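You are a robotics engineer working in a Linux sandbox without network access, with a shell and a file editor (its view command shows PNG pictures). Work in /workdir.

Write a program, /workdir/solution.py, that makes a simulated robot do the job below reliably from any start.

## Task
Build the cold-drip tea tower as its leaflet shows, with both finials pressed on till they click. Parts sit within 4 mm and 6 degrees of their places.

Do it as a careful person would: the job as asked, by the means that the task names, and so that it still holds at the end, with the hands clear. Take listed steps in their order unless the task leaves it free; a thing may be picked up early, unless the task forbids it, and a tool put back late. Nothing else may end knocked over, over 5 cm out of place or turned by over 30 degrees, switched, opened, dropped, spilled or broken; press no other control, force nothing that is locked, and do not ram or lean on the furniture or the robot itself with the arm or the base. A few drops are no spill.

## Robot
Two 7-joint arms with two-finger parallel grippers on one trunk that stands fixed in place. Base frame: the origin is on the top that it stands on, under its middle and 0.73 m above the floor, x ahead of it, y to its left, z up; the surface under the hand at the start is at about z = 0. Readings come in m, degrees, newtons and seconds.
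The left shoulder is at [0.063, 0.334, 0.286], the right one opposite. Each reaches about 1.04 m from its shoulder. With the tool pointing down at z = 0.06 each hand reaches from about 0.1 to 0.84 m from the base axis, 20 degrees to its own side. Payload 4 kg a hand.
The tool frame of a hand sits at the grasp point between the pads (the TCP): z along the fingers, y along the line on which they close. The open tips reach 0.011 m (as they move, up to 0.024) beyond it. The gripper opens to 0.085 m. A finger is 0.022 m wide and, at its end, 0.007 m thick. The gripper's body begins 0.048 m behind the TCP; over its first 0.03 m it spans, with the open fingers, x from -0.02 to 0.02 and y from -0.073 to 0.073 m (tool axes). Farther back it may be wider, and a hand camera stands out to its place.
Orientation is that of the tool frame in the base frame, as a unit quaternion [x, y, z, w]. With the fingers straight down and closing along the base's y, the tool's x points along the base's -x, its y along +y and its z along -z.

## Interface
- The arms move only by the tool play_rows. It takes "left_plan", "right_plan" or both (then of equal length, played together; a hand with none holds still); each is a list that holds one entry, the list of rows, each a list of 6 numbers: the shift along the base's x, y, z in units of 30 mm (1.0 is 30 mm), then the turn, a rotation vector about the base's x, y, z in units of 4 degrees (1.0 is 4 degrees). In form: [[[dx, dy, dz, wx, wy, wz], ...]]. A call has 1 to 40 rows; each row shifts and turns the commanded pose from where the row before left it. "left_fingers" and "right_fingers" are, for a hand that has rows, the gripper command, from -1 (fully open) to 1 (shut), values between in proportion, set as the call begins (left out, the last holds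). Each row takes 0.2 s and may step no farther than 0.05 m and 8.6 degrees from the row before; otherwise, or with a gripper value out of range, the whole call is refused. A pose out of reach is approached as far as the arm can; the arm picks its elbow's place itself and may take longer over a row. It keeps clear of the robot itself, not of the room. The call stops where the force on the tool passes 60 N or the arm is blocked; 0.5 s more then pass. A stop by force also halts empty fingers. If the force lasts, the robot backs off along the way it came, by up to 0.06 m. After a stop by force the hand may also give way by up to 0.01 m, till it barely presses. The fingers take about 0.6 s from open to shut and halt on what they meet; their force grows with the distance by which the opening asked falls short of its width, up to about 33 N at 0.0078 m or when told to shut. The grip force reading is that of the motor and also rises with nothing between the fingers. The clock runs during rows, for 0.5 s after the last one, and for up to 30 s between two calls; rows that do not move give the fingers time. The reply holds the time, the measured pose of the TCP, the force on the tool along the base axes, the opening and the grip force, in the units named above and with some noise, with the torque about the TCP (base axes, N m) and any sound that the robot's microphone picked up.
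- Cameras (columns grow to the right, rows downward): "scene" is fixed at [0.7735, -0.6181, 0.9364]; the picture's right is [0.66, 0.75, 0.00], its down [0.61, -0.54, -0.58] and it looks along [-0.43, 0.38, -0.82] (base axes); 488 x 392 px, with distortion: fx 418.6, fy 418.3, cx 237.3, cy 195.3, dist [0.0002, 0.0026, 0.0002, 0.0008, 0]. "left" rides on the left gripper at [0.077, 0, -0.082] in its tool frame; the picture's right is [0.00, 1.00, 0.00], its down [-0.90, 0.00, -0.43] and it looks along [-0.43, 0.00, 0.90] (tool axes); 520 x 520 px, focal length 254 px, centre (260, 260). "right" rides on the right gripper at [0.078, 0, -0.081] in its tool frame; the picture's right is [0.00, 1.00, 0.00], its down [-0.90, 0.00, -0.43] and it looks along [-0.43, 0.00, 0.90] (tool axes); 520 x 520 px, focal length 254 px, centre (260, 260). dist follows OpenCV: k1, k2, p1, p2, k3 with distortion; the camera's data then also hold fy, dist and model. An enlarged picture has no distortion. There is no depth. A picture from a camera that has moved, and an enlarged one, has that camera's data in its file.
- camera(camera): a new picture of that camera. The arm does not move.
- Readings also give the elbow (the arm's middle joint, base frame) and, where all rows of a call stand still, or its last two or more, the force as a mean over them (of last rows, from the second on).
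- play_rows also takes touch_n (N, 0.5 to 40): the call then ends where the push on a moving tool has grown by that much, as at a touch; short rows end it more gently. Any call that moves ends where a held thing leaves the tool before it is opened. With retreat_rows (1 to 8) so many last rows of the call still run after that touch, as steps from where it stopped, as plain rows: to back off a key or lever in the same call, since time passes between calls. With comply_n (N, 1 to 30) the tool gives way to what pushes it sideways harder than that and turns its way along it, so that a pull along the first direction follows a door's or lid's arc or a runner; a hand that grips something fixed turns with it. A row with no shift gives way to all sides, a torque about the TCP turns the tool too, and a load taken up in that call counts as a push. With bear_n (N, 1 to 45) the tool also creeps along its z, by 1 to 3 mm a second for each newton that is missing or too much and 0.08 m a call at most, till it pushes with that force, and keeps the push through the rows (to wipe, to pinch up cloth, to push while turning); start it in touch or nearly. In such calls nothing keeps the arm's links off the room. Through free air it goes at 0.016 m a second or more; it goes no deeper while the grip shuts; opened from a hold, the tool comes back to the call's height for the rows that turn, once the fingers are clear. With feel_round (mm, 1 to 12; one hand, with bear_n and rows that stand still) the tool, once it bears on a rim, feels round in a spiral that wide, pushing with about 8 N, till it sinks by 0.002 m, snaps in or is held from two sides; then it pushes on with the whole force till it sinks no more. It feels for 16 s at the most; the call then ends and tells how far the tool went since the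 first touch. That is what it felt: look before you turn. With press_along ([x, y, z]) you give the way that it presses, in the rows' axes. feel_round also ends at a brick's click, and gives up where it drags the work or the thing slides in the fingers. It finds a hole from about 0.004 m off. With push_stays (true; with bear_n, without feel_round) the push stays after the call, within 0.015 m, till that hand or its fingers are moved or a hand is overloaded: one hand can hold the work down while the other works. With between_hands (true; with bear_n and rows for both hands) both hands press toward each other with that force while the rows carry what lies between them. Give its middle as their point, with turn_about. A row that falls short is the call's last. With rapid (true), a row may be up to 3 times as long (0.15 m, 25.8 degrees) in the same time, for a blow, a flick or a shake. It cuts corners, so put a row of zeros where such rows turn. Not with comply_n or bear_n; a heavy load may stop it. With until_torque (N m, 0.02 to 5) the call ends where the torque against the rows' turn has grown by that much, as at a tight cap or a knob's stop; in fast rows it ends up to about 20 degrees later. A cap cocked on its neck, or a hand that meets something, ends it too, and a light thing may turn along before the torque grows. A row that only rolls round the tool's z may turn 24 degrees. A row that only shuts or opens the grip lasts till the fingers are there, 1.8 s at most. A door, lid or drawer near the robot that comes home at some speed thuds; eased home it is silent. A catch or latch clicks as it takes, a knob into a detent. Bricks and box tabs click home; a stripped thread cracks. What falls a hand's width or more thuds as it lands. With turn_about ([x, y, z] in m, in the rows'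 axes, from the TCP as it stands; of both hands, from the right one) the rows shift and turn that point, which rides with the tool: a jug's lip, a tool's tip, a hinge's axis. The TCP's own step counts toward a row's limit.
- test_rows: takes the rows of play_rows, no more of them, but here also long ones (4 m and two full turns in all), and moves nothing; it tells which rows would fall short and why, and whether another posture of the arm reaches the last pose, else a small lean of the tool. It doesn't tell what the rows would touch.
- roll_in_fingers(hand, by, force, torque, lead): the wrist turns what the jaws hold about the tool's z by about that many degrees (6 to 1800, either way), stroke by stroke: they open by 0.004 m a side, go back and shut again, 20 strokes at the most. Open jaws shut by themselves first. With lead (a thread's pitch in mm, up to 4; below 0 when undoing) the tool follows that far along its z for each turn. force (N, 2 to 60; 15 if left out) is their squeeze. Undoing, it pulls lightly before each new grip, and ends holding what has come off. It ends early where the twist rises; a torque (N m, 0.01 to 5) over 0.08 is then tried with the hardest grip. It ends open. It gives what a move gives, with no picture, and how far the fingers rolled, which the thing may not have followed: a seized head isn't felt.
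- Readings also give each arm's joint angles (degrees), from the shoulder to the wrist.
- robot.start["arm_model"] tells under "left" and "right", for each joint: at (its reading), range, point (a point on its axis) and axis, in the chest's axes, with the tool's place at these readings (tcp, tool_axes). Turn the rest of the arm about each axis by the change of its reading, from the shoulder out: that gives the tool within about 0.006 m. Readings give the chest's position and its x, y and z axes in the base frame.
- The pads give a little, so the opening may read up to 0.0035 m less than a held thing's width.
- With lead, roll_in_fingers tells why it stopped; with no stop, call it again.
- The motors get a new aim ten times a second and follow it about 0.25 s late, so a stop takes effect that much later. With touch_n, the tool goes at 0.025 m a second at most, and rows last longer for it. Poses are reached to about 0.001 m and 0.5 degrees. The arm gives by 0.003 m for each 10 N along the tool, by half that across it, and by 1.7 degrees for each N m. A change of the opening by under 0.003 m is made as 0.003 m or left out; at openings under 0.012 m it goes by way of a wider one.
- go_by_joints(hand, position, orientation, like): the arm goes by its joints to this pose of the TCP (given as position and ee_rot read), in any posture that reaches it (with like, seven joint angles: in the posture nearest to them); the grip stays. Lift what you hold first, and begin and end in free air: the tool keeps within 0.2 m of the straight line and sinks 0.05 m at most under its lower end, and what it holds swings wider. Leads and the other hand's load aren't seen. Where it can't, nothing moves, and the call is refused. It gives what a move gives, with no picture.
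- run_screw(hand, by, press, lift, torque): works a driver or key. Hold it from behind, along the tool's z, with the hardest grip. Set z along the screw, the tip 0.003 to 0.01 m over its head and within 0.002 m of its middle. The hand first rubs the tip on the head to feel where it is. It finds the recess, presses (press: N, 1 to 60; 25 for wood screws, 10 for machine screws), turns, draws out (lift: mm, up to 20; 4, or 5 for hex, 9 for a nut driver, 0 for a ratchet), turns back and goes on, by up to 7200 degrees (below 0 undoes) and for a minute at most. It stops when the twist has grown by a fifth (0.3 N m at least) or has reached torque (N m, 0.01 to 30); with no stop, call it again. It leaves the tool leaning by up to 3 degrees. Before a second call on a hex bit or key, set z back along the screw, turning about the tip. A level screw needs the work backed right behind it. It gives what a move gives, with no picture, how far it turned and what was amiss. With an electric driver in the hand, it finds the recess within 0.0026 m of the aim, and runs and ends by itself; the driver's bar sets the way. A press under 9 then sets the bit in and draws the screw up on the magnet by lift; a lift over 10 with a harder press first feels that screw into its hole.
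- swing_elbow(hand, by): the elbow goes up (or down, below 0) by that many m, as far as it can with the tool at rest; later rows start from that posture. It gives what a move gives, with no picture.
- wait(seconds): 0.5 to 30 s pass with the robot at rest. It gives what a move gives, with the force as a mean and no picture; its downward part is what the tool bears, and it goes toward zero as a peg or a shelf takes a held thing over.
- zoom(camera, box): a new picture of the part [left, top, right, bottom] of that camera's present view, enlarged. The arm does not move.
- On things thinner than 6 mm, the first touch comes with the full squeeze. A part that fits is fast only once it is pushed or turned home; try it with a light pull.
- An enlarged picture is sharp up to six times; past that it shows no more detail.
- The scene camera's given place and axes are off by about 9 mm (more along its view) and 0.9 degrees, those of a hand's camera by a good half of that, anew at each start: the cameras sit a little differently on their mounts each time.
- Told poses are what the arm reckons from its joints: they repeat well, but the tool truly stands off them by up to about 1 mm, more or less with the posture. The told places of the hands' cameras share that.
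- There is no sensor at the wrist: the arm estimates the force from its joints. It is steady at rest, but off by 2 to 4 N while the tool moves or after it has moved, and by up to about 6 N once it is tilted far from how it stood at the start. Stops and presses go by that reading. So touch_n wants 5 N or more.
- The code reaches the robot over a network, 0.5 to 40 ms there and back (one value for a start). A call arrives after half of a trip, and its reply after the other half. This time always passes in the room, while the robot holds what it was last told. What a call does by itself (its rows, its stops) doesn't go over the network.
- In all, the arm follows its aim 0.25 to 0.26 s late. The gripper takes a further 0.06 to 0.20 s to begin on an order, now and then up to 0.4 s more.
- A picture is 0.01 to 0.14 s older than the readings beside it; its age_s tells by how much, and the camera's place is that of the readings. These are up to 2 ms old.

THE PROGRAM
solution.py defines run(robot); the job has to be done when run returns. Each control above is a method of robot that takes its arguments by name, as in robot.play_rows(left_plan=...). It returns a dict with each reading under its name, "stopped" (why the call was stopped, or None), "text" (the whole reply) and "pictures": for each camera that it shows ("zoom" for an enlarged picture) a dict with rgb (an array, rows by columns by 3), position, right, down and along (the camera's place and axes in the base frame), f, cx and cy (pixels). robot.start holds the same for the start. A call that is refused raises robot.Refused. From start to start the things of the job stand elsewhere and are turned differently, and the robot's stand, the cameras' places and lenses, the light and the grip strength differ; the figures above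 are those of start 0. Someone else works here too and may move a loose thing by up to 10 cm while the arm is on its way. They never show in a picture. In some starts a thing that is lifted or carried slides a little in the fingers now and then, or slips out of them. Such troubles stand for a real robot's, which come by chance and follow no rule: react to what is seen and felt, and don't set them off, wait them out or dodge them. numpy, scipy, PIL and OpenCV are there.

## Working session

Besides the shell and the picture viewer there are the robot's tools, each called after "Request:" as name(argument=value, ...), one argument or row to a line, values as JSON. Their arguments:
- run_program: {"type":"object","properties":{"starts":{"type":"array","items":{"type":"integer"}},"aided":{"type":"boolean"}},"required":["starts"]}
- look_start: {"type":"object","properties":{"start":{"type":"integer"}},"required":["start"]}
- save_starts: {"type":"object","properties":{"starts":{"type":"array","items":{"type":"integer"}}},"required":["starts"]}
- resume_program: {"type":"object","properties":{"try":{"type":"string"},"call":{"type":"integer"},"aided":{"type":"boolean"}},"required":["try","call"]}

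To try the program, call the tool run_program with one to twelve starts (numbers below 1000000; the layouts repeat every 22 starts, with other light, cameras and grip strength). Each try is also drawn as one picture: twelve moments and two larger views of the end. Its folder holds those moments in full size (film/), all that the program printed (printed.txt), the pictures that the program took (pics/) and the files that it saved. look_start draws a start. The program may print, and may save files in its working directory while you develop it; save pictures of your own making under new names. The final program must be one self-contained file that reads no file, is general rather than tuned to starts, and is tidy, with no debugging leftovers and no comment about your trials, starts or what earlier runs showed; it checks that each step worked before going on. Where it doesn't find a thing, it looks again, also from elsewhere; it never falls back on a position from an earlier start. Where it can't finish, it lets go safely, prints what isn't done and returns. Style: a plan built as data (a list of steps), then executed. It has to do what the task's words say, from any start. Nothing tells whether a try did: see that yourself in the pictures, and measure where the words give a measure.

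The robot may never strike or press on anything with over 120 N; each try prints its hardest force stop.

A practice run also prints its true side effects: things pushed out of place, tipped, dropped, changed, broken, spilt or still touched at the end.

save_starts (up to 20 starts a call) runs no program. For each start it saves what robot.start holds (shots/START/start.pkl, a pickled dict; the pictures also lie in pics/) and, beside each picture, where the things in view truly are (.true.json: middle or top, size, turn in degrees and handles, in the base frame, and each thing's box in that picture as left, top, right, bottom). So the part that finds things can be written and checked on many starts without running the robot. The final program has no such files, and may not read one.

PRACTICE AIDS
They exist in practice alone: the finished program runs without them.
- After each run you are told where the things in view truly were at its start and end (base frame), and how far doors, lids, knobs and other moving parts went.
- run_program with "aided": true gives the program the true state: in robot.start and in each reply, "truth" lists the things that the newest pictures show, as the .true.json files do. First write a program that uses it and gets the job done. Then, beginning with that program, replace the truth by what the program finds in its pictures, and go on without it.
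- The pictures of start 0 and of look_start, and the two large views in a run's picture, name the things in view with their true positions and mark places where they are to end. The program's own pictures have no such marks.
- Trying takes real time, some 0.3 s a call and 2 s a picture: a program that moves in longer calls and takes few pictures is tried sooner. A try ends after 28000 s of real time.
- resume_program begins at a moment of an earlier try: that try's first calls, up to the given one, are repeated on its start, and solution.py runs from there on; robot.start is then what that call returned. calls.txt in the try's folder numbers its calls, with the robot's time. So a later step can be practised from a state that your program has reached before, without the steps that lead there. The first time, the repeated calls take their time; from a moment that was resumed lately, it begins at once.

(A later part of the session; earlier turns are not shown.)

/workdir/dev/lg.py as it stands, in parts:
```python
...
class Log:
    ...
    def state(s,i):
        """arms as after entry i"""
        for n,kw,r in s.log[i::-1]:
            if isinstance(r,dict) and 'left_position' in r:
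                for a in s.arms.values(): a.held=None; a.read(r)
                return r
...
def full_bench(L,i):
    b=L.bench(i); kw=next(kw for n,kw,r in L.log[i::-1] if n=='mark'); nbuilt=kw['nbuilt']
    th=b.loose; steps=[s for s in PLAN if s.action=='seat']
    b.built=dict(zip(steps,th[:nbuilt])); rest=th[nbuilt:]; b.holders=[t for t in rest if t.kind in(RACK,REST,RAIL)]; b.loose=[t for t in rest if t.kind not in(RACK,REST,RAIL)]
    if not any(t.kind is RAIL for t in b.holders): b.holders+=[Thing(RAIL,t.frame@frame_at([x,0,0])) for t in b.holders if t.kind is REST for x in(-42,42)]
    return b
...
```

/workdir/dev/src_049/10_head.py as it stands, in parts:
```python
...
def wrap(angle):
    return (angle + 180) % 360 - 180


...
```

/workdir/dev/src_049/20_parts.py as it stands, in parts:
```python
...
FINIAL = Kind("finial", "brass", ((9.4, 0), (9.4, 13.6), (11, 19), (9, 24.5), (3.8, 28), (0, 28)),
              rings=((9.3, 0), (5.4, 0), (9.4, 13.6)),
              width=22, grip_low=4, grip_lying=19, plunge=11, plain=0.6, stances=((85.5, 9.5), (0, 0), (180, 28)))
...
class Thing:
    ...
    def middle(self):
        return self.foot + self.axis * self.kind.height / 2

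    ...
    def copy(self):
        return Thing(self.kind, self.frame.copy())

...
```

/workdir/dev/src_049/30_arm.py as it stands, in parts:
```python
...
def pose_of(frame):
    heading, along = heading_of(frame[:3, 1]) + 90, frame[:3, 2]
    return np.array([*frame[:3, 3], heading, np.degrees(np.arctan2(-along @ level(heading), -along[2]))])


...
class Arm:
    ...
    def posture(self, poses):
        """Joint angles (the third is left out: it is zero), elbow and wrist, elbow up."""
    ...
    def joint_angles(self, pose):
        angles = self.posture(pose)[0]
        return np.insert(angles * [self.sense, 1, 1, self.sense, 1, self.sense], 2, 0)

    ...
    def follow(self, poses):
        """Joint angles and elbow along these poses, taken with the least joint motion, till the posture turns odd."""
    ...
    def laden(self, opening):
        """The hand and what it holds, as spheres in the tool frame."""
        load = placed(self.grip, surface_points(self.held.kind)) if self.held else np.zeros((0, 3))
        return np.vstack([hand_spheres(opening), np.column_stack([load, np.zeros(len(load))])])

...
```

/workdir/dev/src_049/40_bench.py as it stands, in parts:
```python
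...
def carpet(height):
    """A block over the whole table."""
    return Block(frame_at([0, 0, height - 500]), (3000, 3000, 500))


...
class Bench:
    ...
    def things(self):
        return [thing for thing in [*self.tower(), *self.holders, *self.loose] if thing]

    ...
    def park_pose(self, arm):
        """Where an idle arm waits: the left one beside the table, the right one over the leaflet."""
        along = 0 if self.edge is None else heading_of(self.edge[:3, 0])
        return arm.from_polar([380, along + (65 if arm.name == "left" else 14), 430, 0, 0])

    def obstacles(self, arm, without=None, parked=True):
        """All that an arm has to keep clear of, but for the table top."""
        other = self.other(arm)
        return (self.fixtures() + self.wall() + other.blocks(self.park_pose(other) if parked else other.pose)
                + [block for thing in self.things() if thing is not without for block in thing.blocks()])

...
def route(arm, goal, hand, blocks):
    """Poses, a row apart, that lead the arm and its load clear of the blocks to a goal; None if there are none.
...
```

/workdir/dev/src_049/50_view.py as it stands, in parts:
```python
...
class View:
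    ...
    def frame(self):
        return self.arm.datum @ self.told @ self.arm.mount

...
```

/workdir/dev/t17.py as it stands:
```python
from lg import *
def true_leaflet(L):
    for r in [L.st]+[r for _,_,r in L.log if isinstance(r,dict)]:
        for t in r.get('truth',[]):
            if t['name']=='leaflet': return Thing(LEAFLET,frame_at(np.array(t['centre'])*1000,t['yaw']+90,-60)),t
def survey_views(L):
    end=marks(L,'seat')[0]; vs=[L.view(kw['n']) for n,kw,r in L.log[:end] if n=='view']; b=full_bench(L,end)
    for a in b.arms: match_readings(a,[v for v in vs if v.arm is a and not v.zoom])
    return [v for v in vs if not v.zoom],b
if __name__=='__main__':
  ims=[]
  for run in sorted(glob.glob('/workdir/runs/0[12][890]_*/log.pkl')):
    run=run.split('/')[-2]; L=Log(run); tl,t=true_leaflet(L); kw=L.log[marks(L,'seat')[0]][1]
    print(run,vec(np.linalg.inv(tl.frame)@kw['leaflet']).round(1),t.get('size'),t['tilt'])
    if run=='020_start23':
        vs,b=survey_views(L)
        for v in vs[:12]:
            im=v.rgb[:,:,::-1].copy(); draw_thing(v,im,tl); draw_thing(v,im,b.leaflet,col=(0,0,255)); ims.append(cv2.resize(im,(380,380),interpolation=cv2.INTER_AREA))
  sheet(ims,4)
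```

```bash
cd /workdir/dev; python - <<'E'
from lg import *
L=Log('048_start400')
for i,(m,k,r) in enumerate(L.log):
    if not 735<i<935: continue
    if m in('fit','view'): continue
    if m=='mark': print(i,'MARK',k['name'],k['arg'],k['held'] and k['held'][0][1]); continue
    if m=='setback': print(i,'SETBACK',k['text']); continue
    if m in ('camera','zoom'): continue
    if isinstance(r,dict):
        rows=len(k.get('right_plan',k.get('left_plan',[[]]))[0])
        print(i,m,rows,{a:b for a,b in k.items() if 'plan' not in a and a not in('position','orientation','like')},np.round(np.array(r['right_position'])*1000),np.round(r['right_joint angles']),r['stopped'],[l[:230] for l in r['text'].split('\n') if 'reach' in l])
    else: print(i,m,str(r)[:100], np.round(k.get('like',[])))
E
cat src/60_rig.py
```

```text
756 MARK shift  []
757 MARK pick  []
758 play_rows 18 {} [ 386. -526.  430.] [-27.   9.   5.  74.  -1.  97.   1.] None []
759 go_by_joints 0 {'hand': 'left'} [ 385. -526.  430.] [-27.   9.   5.  74.  -1.  97.   1.] None []
760 play_rows 32 {'right_fingers': 0.05882352941176472} [167. 156. 159.] [ 14.  50. -71. 127. -66. -18. -64.] None []
761 swing_elbow 0 {'hand': 'right', 'by': 0.3} [167. 156. 159.] [  24.   36.  -50.  127.   22.   -7. -158.] None ['right hand out of reach, approached as far as the arm can: row 1']
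762 swing_elbow 0 {'hand': 'right', 'by': 0.3} [168. 156. 159.] [  26.   35.  -46.  127.   40.   -8. -176.] None ['right hand out of reach, approached as far as the arm can: row 1']
763 swing_elbow 0 {'hand': 'right', 'by': 0.3} [168. 156. 159.] [  26.   35.  -46.  127.   40.   -8. -176.] None ['right hand out of reach, approached as far as the arm can: row 1']
797 play_rows 17 {'touch_n': 8} [169. 154.  77.] [  33.   47.  -37.  130.   18.  -22. -147.] None []
801 play_rows 1 {} [170. 154.  76.] [  34.   47.  -36.  130.   17.  -23. -147.] None []
802 play_rows 10 {'touch_n': 8} [168. 155.  27.] [  37.   55.  -32.  130.   17.  -31. -143.] None []
806 play_rows 1 {} [168. 155.  27.] [  37.   55.  -32.  130.   17.  -31. -143.] None []
807 play_rows 1 {'right_fingers': 1.0} [168. 155.  28.] [  37.   55.  -32.  130.   17.  -31. -143.] None []
808 play_rows 6 {} [168. 154.  76.] [  34.   47.  -36.  130.   18.  -22. -148.] None []
809 MARK put_down  finial
810 swing_elbow 0 {'hand': 'right', 'by': 0.3} [168. 154.  76.] [  46.   42.  -19.  131.   40.  -28. -175.] None ['right hand out of reach, approached as far as the arm can: row 1']
811 SETBACK no clear path for the right hand
812 MARK recover no clear path for the right hand finial
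813 play_rows 12 {'touch_n': 15} [168. 155. 137.] [  29.   37.  -42.  129.   26.  -13. -162.] None []
814 MARK put_down  finial
815 swing_elbow 0 {'hand': 'right', 'by': 0.3} [168. 154. 137.] [  32.   36.  -39.  129.   34.  -14. -170.] None ['right hand out of reach, approached as far as the arm can: row 1']
816 swing_elbow 0 {'hand': 'right', 'by': 0.3} [168. 155. 137.] [  32.   36.  -39.  129.   34.  -14. -170.] None ['right hand out of reach, approached as far as the arm can: row 1']
817 swing_elbow 0 {'hand': 'right', 'by': 0.3} [168. 155. 137.] [  32.   36.  -39.  129.   34.  -14. -170.] None ['right hand out of reach, approached as far as the arm can: row 1']
818 SETBACK no clear path for the right hand
819 MARK recover no clear path for the right hand finial
820 play_rows 13 {'touch_n': 15} [168. 154. 197.] [  18.   33.  -58.  125.   17.   -0. -156.] None []
821 MARK put_down  finial
822 go_by_joints it found no way there; nothing moved [ 60.  20.   0. 127. -93.  28. -52.]
823 swing_elbow 0 {'hand': 'right', 'by': 0.3} [168. 154. 196.] [  18.   33.  -58.  125.   17.   -0. -156.] None ['right hand out of reach, approached as far as the arm can: row 1']
824 swing_elbow 0 {'hand': 'right', 'by': 0.3} [168. 154. 196.] [  18.   33.  -58.  125.   17.   -0. -156.] None ['right hand out of reach, approached as far as the arm can: row 1']
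825 swing_elbow 0 {'hand': 'right', 'by': 0.3} [168. 154. 196.] [  18.   33.  -58.  125.   17.   -0. -156.] None ['right hand out of reach, approached as far as the arm can: row 1']
826 SETBACK no clear path for the right hand
827 MARK recover no clear path for the right hand finial
828 MARK put_down  finial
829 go_by_joints it found no way there; nothing moved [ 60.  20.   0. 127. -93.  28. -52.]
830 swing_elbow 0 {'hand': 'right', 'by': 0.3} [168. 154. 196.] [  18.   33.  -58.  125.   17.   -0. -156.] None ['right hand out of reach, approached as far as the arm can: row 1']
831 swing_elbow 0 {'hand': 'right', 'by': 0.3} [168. 154. 196.] [  18.   33.  -58.  125.   17.   -0. -156.] None ['right hand out of reach, approached as far as the arm can: row 1']
832 swing_elbow 0 {'hand': 'right', 'by': 0.3} [168. 154. 196.] [  18.   33.  -58.  125.   17.   -0. -156.] None ['right hand out of reach, approached as far as the arm can: row 1']
833 SETBACK no clear path for the right hand
834 MARK recover no clear path for the right hand finial
835 MARK put_down  finial
836 go_by_joints it found no way there; nothing moved [ 60.  20.   0. 127. -93.  28. -52.]
837 swing_elbow 0 {'hand': 'right', 'by': 0.3} [168. 154. 196.] [  18.   33.  -58.  125.   17.   -0. -156.] None ['right hand out of reach, approached as far as the arm can: row 1']
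838 swing_elbow 0 {'hand': 'right', 'by': 0.3} [168. 154. 196.] [  18.   33.  -58.  125.   17.   -0. -156.] None ['right hand out of reach, approached as far as the arm can: row 1']
839 swing_elbow 0 {'hand': 'right', 'by': 0.3} [168. 154. 196.] [  18.   33.  -58.  125.   17.   -0. -156.] None ['right hand out of reach, approached as far as the arm can: row 1']
840 SETBACK no clear path for the right hand
841 MARK recover no clear path for the right hand finial
842 MARK put_down  finial
843 go_by_joints it found no way there; nothing moved [ 60.  20.   0. 127. -93.  28. -52.]
844 swing_elbow 0 {'hand': 'right', 'by': 0.3} [168. 154. 196.] [  18.   33.  -58.  125.   17.   -0. -156.] None ['right hand out of reach, approached as far as the arm can: row 1']
845 swing_elbow 0 {'hand': 'right', 'by': 0.3} [168. 154. 196.] [  18.   33.  -58.  125.   17.   -0. -156.] None ['right hand out of reach, approached as far as the arm can: row 1']
846 swing_elbow 0 {'hand': 'right', 'by': 0.3} [168. 154. 196.] [  18.   33.  -58.  125.   17.   -0. -156.] None ['right hand out of reach, approached as far as the arm can: row 1']
847 SETBACK no clear path for the right hand
848 MARK recover no clear path for the right hand finial
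849 MARK put_down  finial
850 go_by_joints it found no way there; nothing moved [ 60.  20.   0. 127. -93.  28. -52.]
851 swing_elbow 0 {'hand': 'right', 'by': 0.3} [168. 154. 196.] [  18.   33.  -58.  125.   17.   -0. -156.] None ['right hand out of reach, approached as far as the arm can: row 1']
852 swing_elbow 0 {'hand': 'right', 'by': 0.3} [168. 154. 196.] [  18.   33.  -58.  125.   17.   -0. -156.] None ['right hand out of reach, approached as far as the arm can: row 1']
853 swing_elbow 0 {'hand': 'right', 'by': 0.3} [168. 154. 196.] [  18.   33.  -58.  125.   17.   -0. -156.] None ['right hand out of reach, approached as far as the arm can: row 1']
854 SETBACK no clear path for the right hand
855 MARK recover no clear path for the right hand finial
856 MARK put_down  finial
857 go_by_joints it found no way there; nothing moved [ 60.  20.   0. 127. -93.  28. -52.]
858 swing_elbow 0 {'hand': 'right', 'by': 0.3} [168. 154. 196.] [  18.   33.  -58.  125.   17.   -0. -156.] None ['right hand out of reach, approached as far as the arm can: row 1']
859 swing_elbow 0 {'hand': 'right', 'by': 0.3} [168. 154. 196.] [  18.   33.  -58.  125.   17.   -0. -156.] None ['right hand out of reach, approached as far as the arm can: row 1']
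860 swing_elbow 0 {'hand': 'right', 'by': 0.3} [168. 154. 196.] [  18.   33.  -58.  125.   17.   -0. -156.] None ['right hand out of reach, approached as far as the arm can: row 1']
861 SETBACK no clear path for the right hand
862 MARK recover no clear path for the right hand finial
863 MARK put_down  finial
864 go_by_joints it found no way there; nothing moved [ 60.  20.   0. 127. -93.  28. -52.]
865 swing_elbow 0 {'hand': 'right', 'by': 0.3} [168. 154. 196.] [  18.   33.  -58.  125.   17.   -0. -156.] None ['right hand out of reach, approached as far as the arm can: row 1']
866 swing_elbow 0 {'hand': 'right', 'by': 0.3} [168. 154. 196.] [  18.   33.  -58.  125.   17.   -0. -156.] None ['right hand out of reach, approached as far as the arm can: row 1']
867 swing_elbow 0 {'hand': 'right', 'by': 0.3} [168. 154. 196.] [  18.   33.  -58.  125.   17.   -0. -156.] None ['right hand out of reach, approached as far as the arm can: row 1']
868 SETBACK no clear path for the right hand
869 MARK recover no clear path for the right hand finial
870 MARK put_down  finial
871 go_by_joints it found no way there; nothing moved [ 60.  20.   0. 127. -93.  28. -52.]
872 swing_elbow 0 {'hand': 'right', 'by': 0.3} [168. 154. 196.] [  18.   33.  -58.  125.   17.   -0. -156.] None ['right hand out of reach, approached as far as the arm can: row 1']
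873 swing_elbow 0 {'hand': 'right', 'by': 0.3} [168. 154. 196.] [  18.   33.  -58.  125.   17.   -0. -156.] None ['right hand out of reach, approached as far as the arm can: row 1']
874 swing_elbow 0 {'hand': 'right', 'by': 0.3} [168. 154. 196.] [  18.   33.  -58.  125.   17.   -0. -156.] None ['right hand out of reach, approached as far as the arm can: row 1']
875 SETBACK no clear path for the right hand
876 MARK recover no clear path for the right hand finial
877 MARK put_down  finial
878 go_by_joints it found no way there; nothing moved [ 60.  20.   0. 127. -93.  28. -52.]
879 swing_elbow 0 {'hand': 'right', 'by': 0.3} [168. 154. 196.] [  18.   33.  -58.  125.   17.   -0. -156.] None ['right hand out of reach, approached as far as the arm can: row 1']
880 swing_elbow 0 {'hand': 'right', 'by': 0.3} [168. 154. 196.] [  18.   33.  -58.  125.   17.   -0. -156.] None ['right hand out of reach, approached as far as the arm can: row 1']
881 swing_elbow 0 {'hand': 'right', 'by': 0.3} [168. 154. 196.] [  18.   33.  -58.  125.   17.   -0. -156.] None ['right hand out of reach, approached as far as the arm can: row 1']
882 SETBACK no clear path for the right hand
883 MARK recover no clear path for the right hand finial
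884 MARK put_down  finial
885 go_by_joints it found no way there; nothing moved [ 60.  20.   0. 127. -93.  28. -52.]
886 swing_elbow 0 {'hand': 'right', 'by': 0.3} [168. 154. 196.] [  18.   33.  -58.  125.   17.   -0. -156.] None ['right hand out of reach, approached as far as the arm can: row 1']
887 swing_elbow 0 {'hand': 'right', 'by': 0.3} [168. 154. 196.] [  18.   33.  -58.  125.   17.   -0. -156.] None ['right hand out of reach, approached as far as the arm can: row 1']
888 swing_elbow 0 {'hand': 'right', 'by': 0.3} [168. 154. 196.] [  18.   33.  -58.  125.   17.   -0. -156.] None ['right hand out of reach, approached as far as the arm can: row 1']
889 SETBACK no clear path for the right hand
890 MARK recover no clear path for the right hand finial
891 MARK put_down  finial
892 go_by_joints it found no way there; nothing moved [ 60.  20.   0. 127. -93.  28. -52.]
893 swing_elbow 0 {'hand': 'right', 'by': 0.3} [168. 154. 196.] [  18.   33.  -58.  125.   17.   -0. -156.] None ['right hand out of reach, approached as far as the arm can: row 1']
894 swing_elbow 0 {'hand': 'right', 'by': 0.3} [168. 154. 196.] [  18.   33.  -58.  125.   17.   -0. -156.] None ['right hand out of reach, approached as far as the arm can: row 1']
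895 swing_elbow 0 {'hand': 'right', 'by': 0.3} [168. 154. 196.] [  18.   33.  -58.  125.   17.   -0. -156.] None ['right hand out of reach, approached as far as the arm can: row 1']
896 SETBACK no clear path for the right hand
897 MARK recover no clear path for the right hand finial
898 MARK put_down  finial
899 go_by_joints it found no way there; nothing moved [ 60.  20.   0. 127. -93.  28. -52.]
900 swing_elbow 0 {'hand': 'right', 'by': 0.3} [168. 154. 196.] [  18.   33.  -58.  125.   17.   -0. -156.] None ['right hand out of reach, approached as far as the arm can: row 1']
901 swing_elbow 0 {'hand': 'right', 'by': 0.3} [168. 154. 196.] [  18.   33.  -58.  125.   17.   -0. -156.] None ['right hand out of reach, approached as far as the arm can: row 1']
902 swing_elbow 0 {'hand': 'right', 'by': 0.3} [168. 154. 196.] [  18.   33.  -58.  125.   17.   -0. -156.] None ['right hand out of reach, approached as far as the arm can: row 1']
903 play_rows 13 {} [179. 116. 146.] [  25.   41.  -50.  106.    6.   38. -108.] None []
904 go_by_joints 0 {'hand': 'right'} [179. 116. 146.] [ 56.  30.  -1. 107. -38.  47. -68.] None []
905 play_rows 7 {} [176.  40.  78.] [ 42.  50. -10.  96. -27.  68. -32.] None []
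906 MARK lower  finial
907 play_rows 18 {'touch_n': 8} [175.  40.  28.] [ 42.  56.  -9.  96. -27.  63. -29.] stopped in row 18 (right hand): the force on the tool changed by as much as was asked; the commanded pose now lies on the row's line, as far along as the tool got []
908 wait 0 {'seconds': 1} [175.  40.  28.] [ 42.  56.  -9.  96. -27.  63. -29.] None []
909 MARK let_go  finial
910 play_rows 1 {'right_fingers': 0.05882352941176472} [175.  40.  28.] [ 42.  56.  -9.  96. -27.  63. -29.] None []
911 play_rows 5 {} [175.  40.  68.] [ 42.  51. -10.  96. -27.  66. -32.] None []
912 play_rows 29 {} [ 385. -527.  430.] [-18.   9.  18.  74.  -3.  97.   4.] None []
913 MARK search  []
914 MARK seat panel 6: seat the finial (first) []
915 MARK shift  []
916 MARK pick  []
917 play_rows 26 {'right_fingers': 0.05882352941176472} [176.  41. 160.] [ 42.  42. -11.  94. -26.  77. -38.] None []

# ---------------------------------------------------------------- the robot's controls

PICTURE_SIZE = 520


class Rig:
    """The robot's controls in this program's units; it keeps the arms' readings up to date."""

    def __init__(self, robot):
        self.robot = robot
        self.arms = [Arm(name, robot.start) for name in ("left", "right")]
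        self.snaps = 0            # how often a push fit was heard to go home

    def call(self, control, **arguments):
        try:
            reply = getattr(self.robot, control)(**arguments)
        except self.robot.Refused as refusal:
            raise Refusal(f"{control} was refused: {refusal}") from refusal
        self.snaps += "heard: snap" in reply["text"]
        for arm in self.arms:
            if arm.name + "_position" in reply:
                arm.read(reply)
        return reply

    def picture(self, arm, around=None, margin=0):
        """A picture from a hand's camera, enlarged to hold the points around, if given, with a margin."""
        if around is None:
            return View(self.call("camera", camera=arm.name)["pictures"][arm.name], arm)
        local = within(arm.frame @ arm.camera @ arm.mount, around)
        local = np.vstack([local + [shift, shift, 0] for shift in (-margin, margin)])
        pixels = np.clip(local[:, :2] / np.maximum(local[:, 2:], 1) * arm.focal + PICTURE_SIZE / 2, 0, PICTURE_SIZE)
        low, high = pixels.min(0), pixels.max(0)
        size = np.clip((high - low).max(), PICTURE_SIZE / 6, PICTURE_SIZE)
        corner = np.clip((low + high - size) / 2, 0, PICTURE_SIZE - size)
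        window = np.floor(corner).astype(int).tolist() + (np.floor(corner) + int(size)).astype(int).tolist()
        return View(self.call("zoom", camera=arm.name, box=window)["pictures"]["zoom"], arm)

    def play(self, arm, poses, opening=None, **options):
        """Play one row for each pose, forty to a call, till a call is stopped."""
        frames = np.array([arm.aim] + [tool_frame(pose) for pose in poses])
        turns = Rotation.from_matrix(frames[1:, :3, :3] @ frames[:-1, :3, :3].transpose(0, 2, 1))
        rows = np.hstack([np.diff(frames[:, :3, 3], axis=0) / 30, turns.as_rotvec(degrees=True) / 4])
        if opening is not None:
            options[arm.name + "_fingers"] = float(1 - 2 * opening / FULL_OPENING)
        for first in range(0, len(rows), 40):
            reply = self.call("play_rows", **{arm.name + "_plan": [rows[first:first + 40].tolist()]}, **options)
            if reply["stopped"] or "out of reach" in reply["text"]:
                arm.aim = arm.frame
                return reply
        astray = np.linalg.norm(arm.frame[:3, 3] - frames[-1, :3, 3]) > 2
        arm.aim = blended(frames[-1], arm.frame, 0 if "touch_n" in options else 1 if astray else 0.5)
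        return reply

    def line(self, arm, goal, stride=30, **options):
        """Go straight to a pose near by."""
        return self.play(arm, straight(pose_of(arm.aim), goal, stride), **options)

    def fingers(self, arm, opening):
        self.call("play_rows", **{arm.name + "_plan": [[[0] * 6]],
                                  arm.name + "_fingers": float(1 - 2 * opening / FULL_OPENING)})

    def unfold(self, arm, pose):
        """Go to a pose by the joints, into the posture with the elbow up."""
        reply = self.call("go_by_joints", hand=arm.name, position=(pose[:3] / 1000).tolist(),
                          orientation=Rotation.from_matrix(tool_axes(pose)).as_quat().tolist(),
                          like=arm.joint_angles(pose).tolist())
        arm.aim = arm.frame if reply["stopped"] else tool_frame(pose)
        return reply
```

```bash
cd /workdir/dev; cat lg.py; cat t90.py; sed -n 1,200p fake.py
```

```text
from ov import *
KINDS={k.name:k for k in [BASE,FLASK,WALNUT,SHELF,BREW,BASKET,BRASS,FINIAL,WATER,LID,NEEDLE,RACK,REST,RAIL,LEAFLET]}
def read(run):
    return pickle.load(open(glob.glob(f'/workdir/runs/{run}/log.pkl')[0],'rb'))
class Log:
    def __init__(s,run):
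        s.run=run; s.st,s.log=read(run); s.arms={h:Arm(h,s.st) for h in ('left','right')}
    def state(s,i):
        """arms as after entry i"""
        for n,kw,r in s.log[i::-1]:
            if isinstance(r,dict) and 'left_position' in r:
                for a in s.arms.values(): a.held=None; a.read(r)
                return r
    def bench(s,i):
        s.state(i); b=Bench(list(s.arms.values()))
        for n,kw,r in s.log[i::-1]:
            if n=='mark':
                b.edge=kw['edge']; b.leaflet=None if kw['leaflet'] is None else Thing(LEAFLET,kw['leaflet'])
                th=[Thing(KINDS[k],f) for k,f in kw['things']]; b.base=th[0] if th else None; b.loose=th[1:]
                for h,m in kw['mounts'].items(): s.arms[h].mount=m
                break
        return b
    def view(s,n):
        name,kw,r=s.log[n]; s.state(n); a=s.arms[kw['camera']]; info=s.log[n+1][1]; a.mount=info["mount"]; a.datum=info.get("datum",a.datum); a.camera=info.get("camera",a.camera)
        v=View(decode(r['pictures']['zoom' if name=='zoom' else kw['camera']]),a); v.n=n; v.truth=r.get('truth',[]); v.zoom=name=='zoom'
        v.held=info['held'] and Thing(KINDS[info['held'][0]],info['held'][1]); v.load=v.held.blocks() if v.held else []
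        return v
    def show(s,a=0,b=None):
        for i,(n,kw,r) in list(enumerate(s.log))[a:b]:
            if n=='view': continue
            if n=='mark': print(i,'##',kw['name'],kw['arg'])
            elif n=='setback': print(i,'!!',kw)
            elif n=='fit':
                d=np.linalg.inv(kw['before'][0])@kw['after'][0]
                print(i,'   fit',kw['who'],kw['kinds'][0],len(kw['kinds']),'q %.2f'%kw['q'],(kw['after'][0]-kw['before'][0])[:3,3].round(1),vec(d)[3:].round(1))
            elif isinstance(r,str): print(i,n,'REFUSED',r[:200])
            elif n in('camera','zoom'): print(i,n,kw['camera'],kw.get('box',''))
            else:
                h=kw.get('hand') or ('left' if 'left_plan' in kw else 'right'); s.state(i); A=s.arms[h]
                opt={k:v for k,v in kw.items() if not k.endswith('plan') and k not in('position','orientation','like','hand')}
                ex=[l for l in r['text'].split('\n') if any(w in l for w in('reach','heard','felt','sank','went','meet'))]
                print(i,n[:4],h[0],len(kw.get(h+'_plan',[[]])[0]),{k[-7:]:np.round(v,2).tolist() for k,v in opt.items()} or '','t%.0f'%r['time'],A.pose.round(1),'o%.1f'%A.opening,'f',A.force.round(0),'q3 %.0f'%A.joints[2],(r['stopped'] or '')[:50],[e[:260] for e in ex] or '')
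def full_bench(L,i):
    b=L.bench(i); kw=next(kw for n,kw,r in L.log[i::-1] if n=='mark'); nbuilt=kw['nbuilt']
    th=b.loose; steps=[s for s in PLAN if s.action=='seat']
    b.built=dict(zip(steps,th[:nbuilt])); rest=th[nbuilt:]; b.holders=[t for t in rest if t.kind in(RACK,REST,RAIL)]; b.loose=[t for t in rest if t.kind not in(RACK,REST,RAIL)]
    if not any(t.kind is RAIL for t in b.holders): b.holders+=[Thing(RAIL,t.frame@frame_at([x,0,0])) for t in b.holders if t.kind is REST for x in(-42,42)]
    return b
def marks(L,name,arg=''): return [i for i,(n,kw,r) in enumerate(L.log) if n=='mark' and kw['name']==name and arg in kw['arg']]
if __name__=='__main__':
    L=Log(sys.argv[1]); L.show(*[int(x) for x in sys.argv[2:]])
from lg import *
for spec in sys.argv[1:]:
    run,i,kn=spec.split(':'); L=Log(run); b=full_bench(L,int(i)); x=next(t for t in b.loose if t.kind.name==kn); t0=time.time()
    w=way_out(b,x); print(run,x.middle.round(),round(x.heading),round(x.lean),w and (w[0].name,w[1].round(),w[2],w[3].round()),'%.1fs'%(time.time()-t0))
"""Kinematic dry run of the plan with perfect sight."""
from held import *
import layouts, traceback
from t17 import true_leaflet
def known():
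    try: return pickle.load(open('lay.pkl','rb'))
    except Exception: pass
    K={}
    for run in sorted(glob.glob('/workdir/runs/0[12][0-9]_*/log.pkl')):
        run=run.split('/')[-2]; s=int(run.split('start')[1])%22
        if run<'019': continue
        L=Log(run); m=marks(L,'seat')
        if not m: continue
        b=full_bench(L,m[0]); K[s]=dict(edge=b.edge,leaflet=true_leaflet(L)[0].frame@frame_at([-10,0,17.3]),things=[(t.kind.name,t.frame) for t in b.things()])
    pickle.dump(K,open('lay.pkl','wb')); return K
import os
RNG=np.random.default_rng(int(os.environ.get('SEED',0))); NOISE=float(os.environ.get('NOISE',0))
class FakeRig(Rig):
    def __init__(s,arms): s.arms=arms; s.snaps=0; s.time=0; s.b=None
    def set(s,arm,frame):
        for _ in range(3):
            points,axes,turn=arm.chain(arm.joints); J=np.vstack([np.cross(axes,points[7]-points[:7]).T/1000,axes.T])
            w=np.append((frame[:3,3]-points[7])/1000,cv2.Rodrigues(frame[:3,:3]@turn.T)[0])
            arm.joints=arm.joints+np.degrees(J.T@np.linalg.solve(J@J.T+1e-5*np.eye(6),w))
        arm.frame=arm.aim=frame
        if arm.held: arm.held.frame=frame@arm.grip
    def null(s,arm,mm=None):
        points,axes,turn=arm.chain(arm.joints); J=np.vstack([np.cross(axes,points[7]-points[:7]).T/1000,axes.T])
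        n=np.linalg.svd(J)[2][-1]; v=np.cross(axes[:3],points[3]-points[:3]).T@n[:3]
        if mm is None: n=n*np.sign(v[2])*2
        else: n=n*np.sign(np.cross(v,points[5]-points[1])[2])*np.clip(np.degrees(mm/max(np.linalg.norm(v),1)),-8,8)
        if (np.abs(arm.joints+n)<[175,126,175,145,175,117,175]).all(): arm.joints=arm.joints+n
        s.set(arm,arm.frame)
    def call(s,*a,**k):
        if a==('swing_elbow',):
            arm=next(x for x in s.arms if x.name==k['hand']); e0=arm.chain(arm.joints)[0][3]; s.sw=getattr(s,'sw',0)+1
            for _ in range(40):
                e=arm.chain(arm.joints)[0][3]
                if np.linalg.norm(e-arm.posture(arm.pose)[1])<42 or np.linalg.norm(e-e0)>90: break
                s.null(arm)
        return dict(stopped=None,text='')
    def picture(s,*a): return None
    def play(s,arm,poses,opening=None,**o):
        bias=NOISE*RNG.normal()*(3 if RNG.random()<0.1 else 1)*(len(poses)>6 and not o)
        for p in poses:
            s.set(arm,tool_frame(p)); s.time+=0.2
            if bias: s.null(arm,bias)
        if opening is not None: arm.opening=opening
        return s.call()
    def fingers(s,arm,opening):
        arm.opening=opening
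        if opening==0: arm.opening=min(s.b.loose,key=lambda t:np.linalg.norm(t.points-arm.pose[:3],axis=1).min()).kind.width
    def unfold(s,arm,pose):
        if NOISE and getattr(s,'n',0)>2 and (abs(arm.joints[2])>90 and arm.pose[2]<300 or int(pose[0])%10==0): raise layouts.Refusal('no way')
        s.n=getattr(s,'n',0)+1; arm.joints=arm.joint_angles(pose); s.set(arm,tool_frame(pose)); return s.call()
class Fake(Builder):
    def __init__(s,b):
        s.bench=b; s.rig=FakeRig(b.arms); s.rig.b=b; s.pressed=[]; s.notes=[]
        for a in b.arms: s.rig.unfold(a,b.park_pose(a))
    def sight(s,*a): pass
    check_neighbours=inspect=search=sight
    def sight_tower(s,*a): return [0]
    def lower(s,arm,goal,force=8): s.check_links(arm,goal); s.rig.line(arm,raised(goal,4))
    def press(s,step): s.rig.snaps=len(s.pressed)-1; Builder.press(s,step)
    def put_down(s,arm,pose): s.notes.append('%s:%s%d>%d'%(arm.held.kind.name[:3],arm.name[0],arm.source[4],pose[4])); th=arm.held; Builder.put_down(s,arm,pose); th.frame=moved(th.frame,th.middle,np.r_[RNG.uniform(-3,3,2),0,0,0,RNG.uniform(-10,10)])
layouts.fit=layouts.fit_held=lambda *a:1
K=known(); layouts.ATTEMPTS=6
def bench(s):
    b=bench_of(s); b.leaflet=None; T=truth_of(s); left=b.holders[0].foot[1]>0
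    for t in T:
        if t['name']=='leaflet': b.leaflet=Thing(LEAFLET,frame_at(np.array(t['centre'])*1000,t['yaw']+90,-60)@frame_at([-10,0,17.3]))
    if s==7: b.loose.append(Thing(FINIAL,stood(FINIAL,FINIAL.stances[0],np.array([400,30,0.]),30)))
    k=K.get(s) or K[1 if left else 9]
    b.edge=k['edge']; b.leaflet=b.leaflet or Thing(LEAFLET,k['leaflet'])
    if s in K:
        th=[Thing(KINDS[n],f) for n,f in k['things']]; b.loose+=[t for t in th if t.kind in(BREW,FLASK) and not any(o.kind is t.kind for o in b.loose)]
    return b
def shake(b,rng):
    for t in b.loose:
        if t.kind is FINIAL or t.kind in(BREW,FLASK,BASKET,WATER,LID) and rng.random()<float(os.environ.get("P",0.25)):
            f=t.frame
            for _ in range(50):
                t.frame=f; t.frame=moved(f,t.middle,np.r_[level(rng.uniform(0,360))*rng.uniform(0,100),0,0,rng.uniform(-180,180)*(t.kind is FINIAL)])
                if b.on_table(t.middle,40) and min(x.distance(t.points).min() for x in b.fixtures()+[x for o in b.things() if o is not t for x in o.blocks()])>15: break
            else: t.frame=f
def dump(F,s):
    from t63 import names
    a=F.busy_arm(); b=F.bench; pts=a.chain(a.joints)[0]; p=a.pose[None]
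    print('  >',a.name,a.held and a.held.kind.name,'pose',a.pose.round(),'q',a.joints.round(),'up',a.joint_angles(a.pose).round(),'elbow',pts[3].round(),'up',a.posture(a.pose)[1].round(),'room %.0f'%a.joint_room(a.pose))
    for what,f in (('link',lambda x:a.link_gap(p,[x],pts[3][None])[0]),('linkup',lambda x:a.link_gap(p,[x])[0]),('hand',lambda x:hand_gap(p,a.laden(a.opening),[x])[0])):
        g=sorted((round(f(x)),n) for n,x in names(b,a)); print('  >  ',what,g[:2])
if __name__=='__main__':
    for a in sys.argv[1:]:
        s=int(a); b=bench(s%22); RNG=np.random.default_rng(s+1000*int(os.environ.get('SEED',0)))
        if s>=22: shake(b,np.random.default_rng(s))
        plan=[st for st in PLAN if any(t.kind is st.kind for t in b.loose)]
        plan=[st for st in plan if st.on is BASE or any(p.kind is st.on for p in plan)]
        F=Fake(b); t0=time.time(); left=F.carry_out(plan); left and dump(F,s); F.stand_back(); print(s,'LEFT %d'%len(left) if left else 'ok',F.notes,'u%d s%d %.0fs %.0fs'%(F.rig.n,getattr(F.rig,'sw',0),F.rig.time,time.time()-t0),flush=True)
```

```bash
cd /workdir/dev; cat > t91.py <<'E'
from lg import *
L=Log(sys.argv[1]); i=int(sys.argv[2]); b=full_bench(L,i-1); m,k,r=L.log[i]
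h='left' if 'left_plan' in k else 'right'; a=L.arms[h]; f=a.frame.copy(); poses=[]
for row in k[h+'_plan'][0]:
    f=f.copy(); f[:3,3]+=np.array(row[:3])*30; f[:3,:3]=Rotation.from_rotvec(np.array(row[3:])*4,degrees=True).as_matrix()@f[:3,:3]; poses.append(pose_of(f))
rows=np.array([a.pose]+poses)
for u,v in itertools.pairwise(range(len(rows))): rows[v,3]=rows[u,3]+wrap(rows[v,3]-rows[u,3])
fine=np.vstack([np.linspace(p,q,3,endpoint=False) for p,q in itertools.pairwise(rows)]+[rows[-1:]])
J,E=a.follow(fine)
for n in range(0,len(J),3): print(n//3,fine[n].round(),J[n].round(),a.joint_angles(fine[n]).round())
print('true',r[h+'_joint angles'],len(fine),len(J))
for t in b.things(): print(t.kind.name,t.middle.round(),round(t.heading),round(t.lean))
E
python t91.py 048_start400 760
```

```text
0 [ 385. -526.  430.  -31.    0.] [-27.   9.   5.  74.  -1.  97.   1.] [-31.   9.   0.  74.   0.  97.   0.]
1 [ 386. -527.  429.  -31.    0.] [-27.   9.   5.  74.  -1.  97.   1.] [-31.  10.   0.  74.   0.  97.   0.]
2 [ 403. -505.  423.  -33.    2.] [-24.  11.   4.  73.  -1.  98.  -4.] [-27.  11.   0.  73.  -0.  98.  -5.]
3 [ 418. -483.  416.  -34.    3.] [-22.  13.   3.  72.  -1.  99. -10.] [-24.  13.   0.  72.  -1.  99. -11.]
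4 [ 432. -459.  409.  -36.    5.] [-19.  15.   2.  71.  -2.  99. -15.] [-20.  15.   0.  71.  -1.  99. -16.]
5 [ 444. -433.  403.  -38.    7.] [-16.  16.   1.  70.  -3. 100. -20.] [-17.  16.   0.  70.  -2. 100. -21.]
6 [ 455. -407.  396.  -39.    8.] [-13.  18.   1.  69.  -4. 100. -25.] [-14.  18.   0.  69.  -4. 100. -26.]
7 [ 463. -380.  389.  -41.   10.] [-11.  19.   0.  69.  -5. 101. -30.] [-11.  19.   0.  69.  -5. 101. -31.]
8 [ 470. -351.  383.  -43.   12.] [ -8.  20.  -0.  69.  -6. 100. -35.] [ -8.  20.   0.  69.  -7. 100. -35.]
9 [ 475. -323.  376.  -44.   13.] [ -6.  21.  -1.  69.  -8. 100. -40.] [ -5.  21.   0.  69.  -8. 100. -40.]
10 [ 478. -293.  369.  -46.   15.] [ -4.  22.  -2.  69. -10.  99. -45.] [ -2.  22.   0.  69. -10.  99. -44.]
11 [ 478. -263.  363.  -48.   16.] [ -1.  23.  -2.  70. -12.  98. -49.] [  0.  23.   0.  70. -12.  98. -48.]
12 [ 477. -233.  356.  -49.   18.] [  1.  23.  -3.  71. -13.  97. -53.] [  3.  23.   0.  71. -14.  97. -53.]
13 [ 473. -203.  349.  -51.   20.] [  3.  24.  -3.  72. -15.  95. -57.] [  6.  24.   0.  72. -16.  95. -56.]
14 [ 467. -173.  343.  -53.   21.] [  6.  24.  -4.  74. -17.  93. -61.] [  8.  24.   0.  74. -19.  93. -60.]
15 [ 459. -143.  336.  -54.   23.] [  8.  24.  -5.  76. -19.  90. -65.] [ 11.  24.   0.  76. -21.  91. -64.]
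16 [ 449. -113.  329.  -56.   25.] [ 10.  23.  -5.  78. -21.  87. -68.] [ 13.  23.   0.  78. -23.  88. -67.]
17 [436. -84. 323. -58.  26.] [ 12.  23.  -6.  81. -23.  84. -71.] [ 16.  23.   0.  81. -25.  85. -70.]
18 [421. -55. 316. -59.  28.] [ 14.  22.  -7.  84. -25.  80. -74.] [ 19.  22.   0.  84. -28.  81. -72.]
19 [405. -28. 309. -61.  29.] [ 16.  22.  -8.  87. -27.  76. -77.] [ 22.  21.   0.  87. -30.  77. -75.]
20 [386.  -1. 303. -63.  31.] [ 19.  21.  -9.  90. -30.  72. -79.] [ 25.  20.   0.  91. -33.  73. -77.]
21 [364.  24. 296. -64.  33.] [ 21.  20. -10.  94. -32.  67. -82.] [ 28.  19.   0.  94. -35.  69. -79.]
22 [341.  48. 289. -66.  34.] [ 23.  19. -11.  98. -35.  62. -83.] [ 32.  18.   0.  98. -38.  64. -80.]
23 [317.  70. 283. -68.  36.] [ 26.  18. -13. 102. -38.  57. -85.] [ 35.  17.   0. 102. -42.  59. -81.]
24 [290.  91. 276. -69.  38.] [ 28.  17. -14. 106. -41.  51. -86.] [ 39.  16.   0. 106. -46.  54. -82.]
25 [262. 110. 269. -71.  39.] [ 31.  16. -16. 110. -45.  45. -87.] [ 44.  15.   0. 110. -50.  48. -82.]
26 [232. 127. 263. -73.  41.] [ 33.  16. -19. 114. -50.  38. -86.] [ 49.  15.   0. 114. -56.  42. -81.]
27 [201. 142. 256. -74.  42.] [ 36.  15. -22. 117. -56.  31. -85.] [ 54.  14.   0. 118. -63.  36. -79.]
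28 [168. 155. 250. -76.  44.] [ 38.  16. -27. 121. -65.  23. -81.] [ 60.  13.   0. 122. -73.  30. -75.]
29 [168. 155. 250. -76.  44.] [ 38.  16. -27. 121. -65.  23. -81.] [ 60.  13.   0. 122. -73.  30. -75.]
30 [168. 155. 220. -76.  44.] [ 35.  20. -32. 124. -76.  18. -68.] [ 60.  17.   0. 124. -83.  29. -63.]
31 [168. 155. 190. -76.  44.] [ 32.  26. -36. 126. -95.  13. -46.] [ 60.  21.   0. 127. -95.  29. -50.]
32 [168. 155. 160. -76.  44.] [  39.   29.  -28.  128. -114.   18.  -25.] [  60.   26.    0.  129. -106.   30.  -37.]
true [14.0, 49.9, -70.8, 126.7, -66.5, -18.3, -64.1] 97 97
base [ 302. -134.   19.] 64 0
flask [ 302. -134.   55.] 64 0
walnut column [ 274. -189.   82.] 64 0
walnut column [328. -80.  82.] 64 0
shelf [ 301. -135.  121.] 64 0
brew glass [ 301. -135.  144.] 64 0
leaf basket [ 300. -135.  162.] 64 0
brass column [ 275. -189.  179.] 64 0
brass column [328. -80. 179.] 64 0
shelf [ 301. -135.  216.] 64 0
column rack [ 580. -188.   10.] -230 0
shelf rest [ 394. -318.    3.] -238 0
shelf rest [ 470. -271.    3.] -238 0
rest rail [ 416. -354.    8.] -238 0
rest rail [ 492. -306.    8.] -238 0
rest rail [ 371. -283.    8.] -238 0
rest rail [ 447. -235.    8.] -238 0
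lid [402.  38.   9.] 0 0
finial [510. -52.  11.] -120 86
drip needle [ 533. -133.   71.] 0 0
water glass [ 114. -118.   44.] 0 0
finial [166. 170.  11.] -96 86
```

```bash
cd /workdir/dev; cat > t92.py <<'E'
from lg import *
import os
out=[]
for p in sorted(glob.glob('/workdir/runs/04[3-8]_*/log.pkl'))[int(sys.argv[1])::2]:
    run=p.split('/')[-2]
    try: L=Log(run)
    except Exception as e: continue
    for i,(m,k,r) in enumerate(L.log):
        if m!='play_rows' or not isinstance(r,dict) or r['stopped'] or i<3: continue
        h='left' if 'left_plan' in k else 'right'
        if len(k[h+'_plan'][0])<4: continue
        if L.state(i-1) is None: continue
        a=L.arms[h]
        if min(a.joints[5],r[h+'_joint angles'][5])>45: continue
        f=a.frame.copy(); poses=[]
        for row in k[h+'_plan'][0]:
            f=f.copy(); f[:3,3]+=np.array(row[:3])*30; f[:3,:3]=Rotation.from_rotvec(np.array(row[3:])*4,degrees=True).as_matrix()@f[:3,:3]; poses.append(pose_of(f))
        rows=np.array([a.pose]+poses)
        for u,v in itertools.pairwise(range(len(rows))): rows[v,3]=rows[u,3]+wrap(rows[v,3]-rows[u,3])
        fine=np.vstack([np.linspace(p,q,3,endpoint=False) for p,q in itertools.pairwise(rows)]+[rows[-1:]])
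        J,E=a.follow(fine); T=np.array(r[h+'_joint angles'])
        if J[:,5].min()<24: print(run,i,h,'start %.0f min %.0f up %.0f'%(a.joints[5],J[:,5].min(),a.posture(fine)[0][:,4].min()),'full' if len(J)==len(fine) else 'CUT','model j3 %.0f j6 %.0f true j3 %.0f j6 %.0f'%(J[-1,2],J[-1,5],T[2],T[5]),'maxd %.0f'%np.abs(J[:,2]).max(),flush=True)
E
export OMP_NUM_THREADS=1 OPENBLAS_NUM_THREADS=1; (timeout 280 python t92.py 0 > o1.txt 2>&1 & timeout 280 python t92.py 1 > o2.txt 2>&1; wait); cat o1.txt o2.txt | sort -k7 -n | head -90
```

```text
048_start400 808 right start -31 min -31 up 38 full model j3 -37 j6 -23 true j3 -36 j6 -22 maxd 37
048_start400 813 right start -28 min -29 up 31 CUT model j3 -22 j6 -25 true j3 -42 j6 -13 maxd 22
048_start400 802 right start -23 min -26 up 38 CUT model j3 -34 j6 -26 true j3 -32 j6 -31 maxd 36
048_start400 820 right start -14 min -14 up 29 CUT model j3 -47 j6 -8 true j3 -58 j6 -0 maxd 47
048_start400 797 right start -8 min -11 up 30 CUT model j3 -42 j6 -11 true j3 -37 j6 -22 maxd 46
048_start400 903 right start -0 min -0 up 25 full model j3 -62 j6 41 true j3 -50 j6 38 maxd 62
043_start299 964 right start 38 min 8 up 14 full model j3 13 j6 8 true j3 13 j6 8 maxd 13
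043_start299 999 right start 8 min 8 up 14 full model j3 50 j6 89 true j3 52 j6 90 maxd 50
043_start283 776 right start 52 min 10 up 12 full model j3 -27 j6 10 true j3 -26 j6 10 maxd 38
043_start285 1198 left start 33 min 11 up 13 full model j3 -22 j6 11 true j3 -22 j6 11 maxd 22
043_start285 1200 left start 12 min 11 up 13 full model j3 -26 j6 13 true j3 -26 j6 13 maxd 26
048_start400 760 right start 97 min 13 up 29 full model j3 -28 j6 18 true j3 -71 j6 -18 maxd 36
043_start281 919 right start 58 min 17 up 18 full model j3 -29 j6 18 true j3 -29 j6 18 maxd 29
043_start283 778 right start 17 min 17 up 16 full model j3 -12 j6 70 true j3 -13 j6 70 maxd 12
043_start281 921 right start 19 min 18 up 20 full model j3 -30 j6 22 true j3 -30 j6 22 maxd 30
043_start285 1210 left start 52 min 20 up 14 full model j3 43 j6 32 true j3 53 j6 37 maxd 43
046_start345 1286 left start 54 min 20 up 26 full model j3 -35 j6 21 true j3 -28 j6 23 maxd 40
043_start266 891 left start 21 min 21 up 48 full model j3 -48 j6 73 true j3 -48 j6 73 maxd 52
043_start300 789 right start 78 min 21 up 25 full model j3 -32 j6 22 true j3 -31 j6 22 maxd 32
046_start345 2049 right start 30 min 21 up 21 full model j3 14 j6 35 true j3 16 j6 35 maxd 21
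043_start269 846 right start 22 min 22 up 21 full model j3 -8 j6 31 true j3 -9 j6 32 maxd 8
048_start401 896 right start 22 min 22 up 22 full model j3 -8 j6 32 true j3 -9 j6 32 maxd 8
048_start402 1002 right start 22 min 22 up 43 full model j3 -28 j6 24 true j3 -30 j6 23 maxd 29
048_start402 996 right start 24 min 22 up 43 full model j3 -27 j6 22 true j3 -27 j6 22 maxd 29
043_start269 855 right start 42 min 23 up 23 full model j3 -13 j6 23 true j3 -7 j6 23 maxd 32
043_start269 859 right start 23 min 23 up 23 full model j3 31 j6 97 true j3 30 j6 97 maxd 31
043_start272 897 right start 73 min 23 up 27 full model j3 18 j6 23 true j3 19 j6 24 maxd 18
048_start401 905 right start 42 min 23 up 23 full model j3 -12 j6 23 true j3 -6 j6 23 maxd 32
048_start401 909 right start 23 min 23 up 23 full model j3 29 j6 98 true j3 28 j6 97 maxd 29
048_start402 991 right start 34 min 23 up 42 full model j3 -29 j6 23 true j3 -29 j6 23 maxd 29
048_start405 924 right start 37 min 23 up 26 full model j3 29 j6 23 true j3 26 j6 23 maxd 29
043_start285 1202 left start 24 min 24 up 25 full model j3 -5 j6 54 true j3 -5 j6 55 maxd 5
048_start403 1140 left start 34 min 24 up 28 full model j3 -37 j6 24 true j3 -38 j6 24 maxd 37
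```

```bash
cd /workdir/dev; cat > t93.py <<'E'
from lg import *
L=Log('048_start400')
for i in (763,810,813,820):
    b=full_bench(L,i); a=L.arms['right']; kw=L.log[809][1]
    if i>800:
        L.state(808); th=Thing(FINIAL,kw['held'][0][2]); g=np.linalg.inv(a.frame)@th.frame; L.state(i); a.held,a.grip=th,g
    t0=time.time(); blocks=b.obstacles(a,parked=False)+[carpet(0)]
    p=route(a,b.park_pose(a),a.laden(a.opening),blocks)
    print(i,a.joints.round(),None if p is None else (len(p),p[-1].round()),'%.1fs'%(time.time()-t0)); a.held=None
E
python t93.py
```

```text
763 [  26.   35.  -46.  127.   40.   -8. -176.] None 1.7s
810 [  46.   42.  -19.  131.   40.  -28. -175.] None 3.7s
813 [  29.   37.  -42.  129.   26.  -13. -162.] (13, array([360.,  37., 241., -52.,   5.])) 0.7s
820 [  18.   33.  -58.  125.   17.   -0. -156.] (20, array([ 467., -155.,  319.,  -44.,    3.])) 0.9s
```

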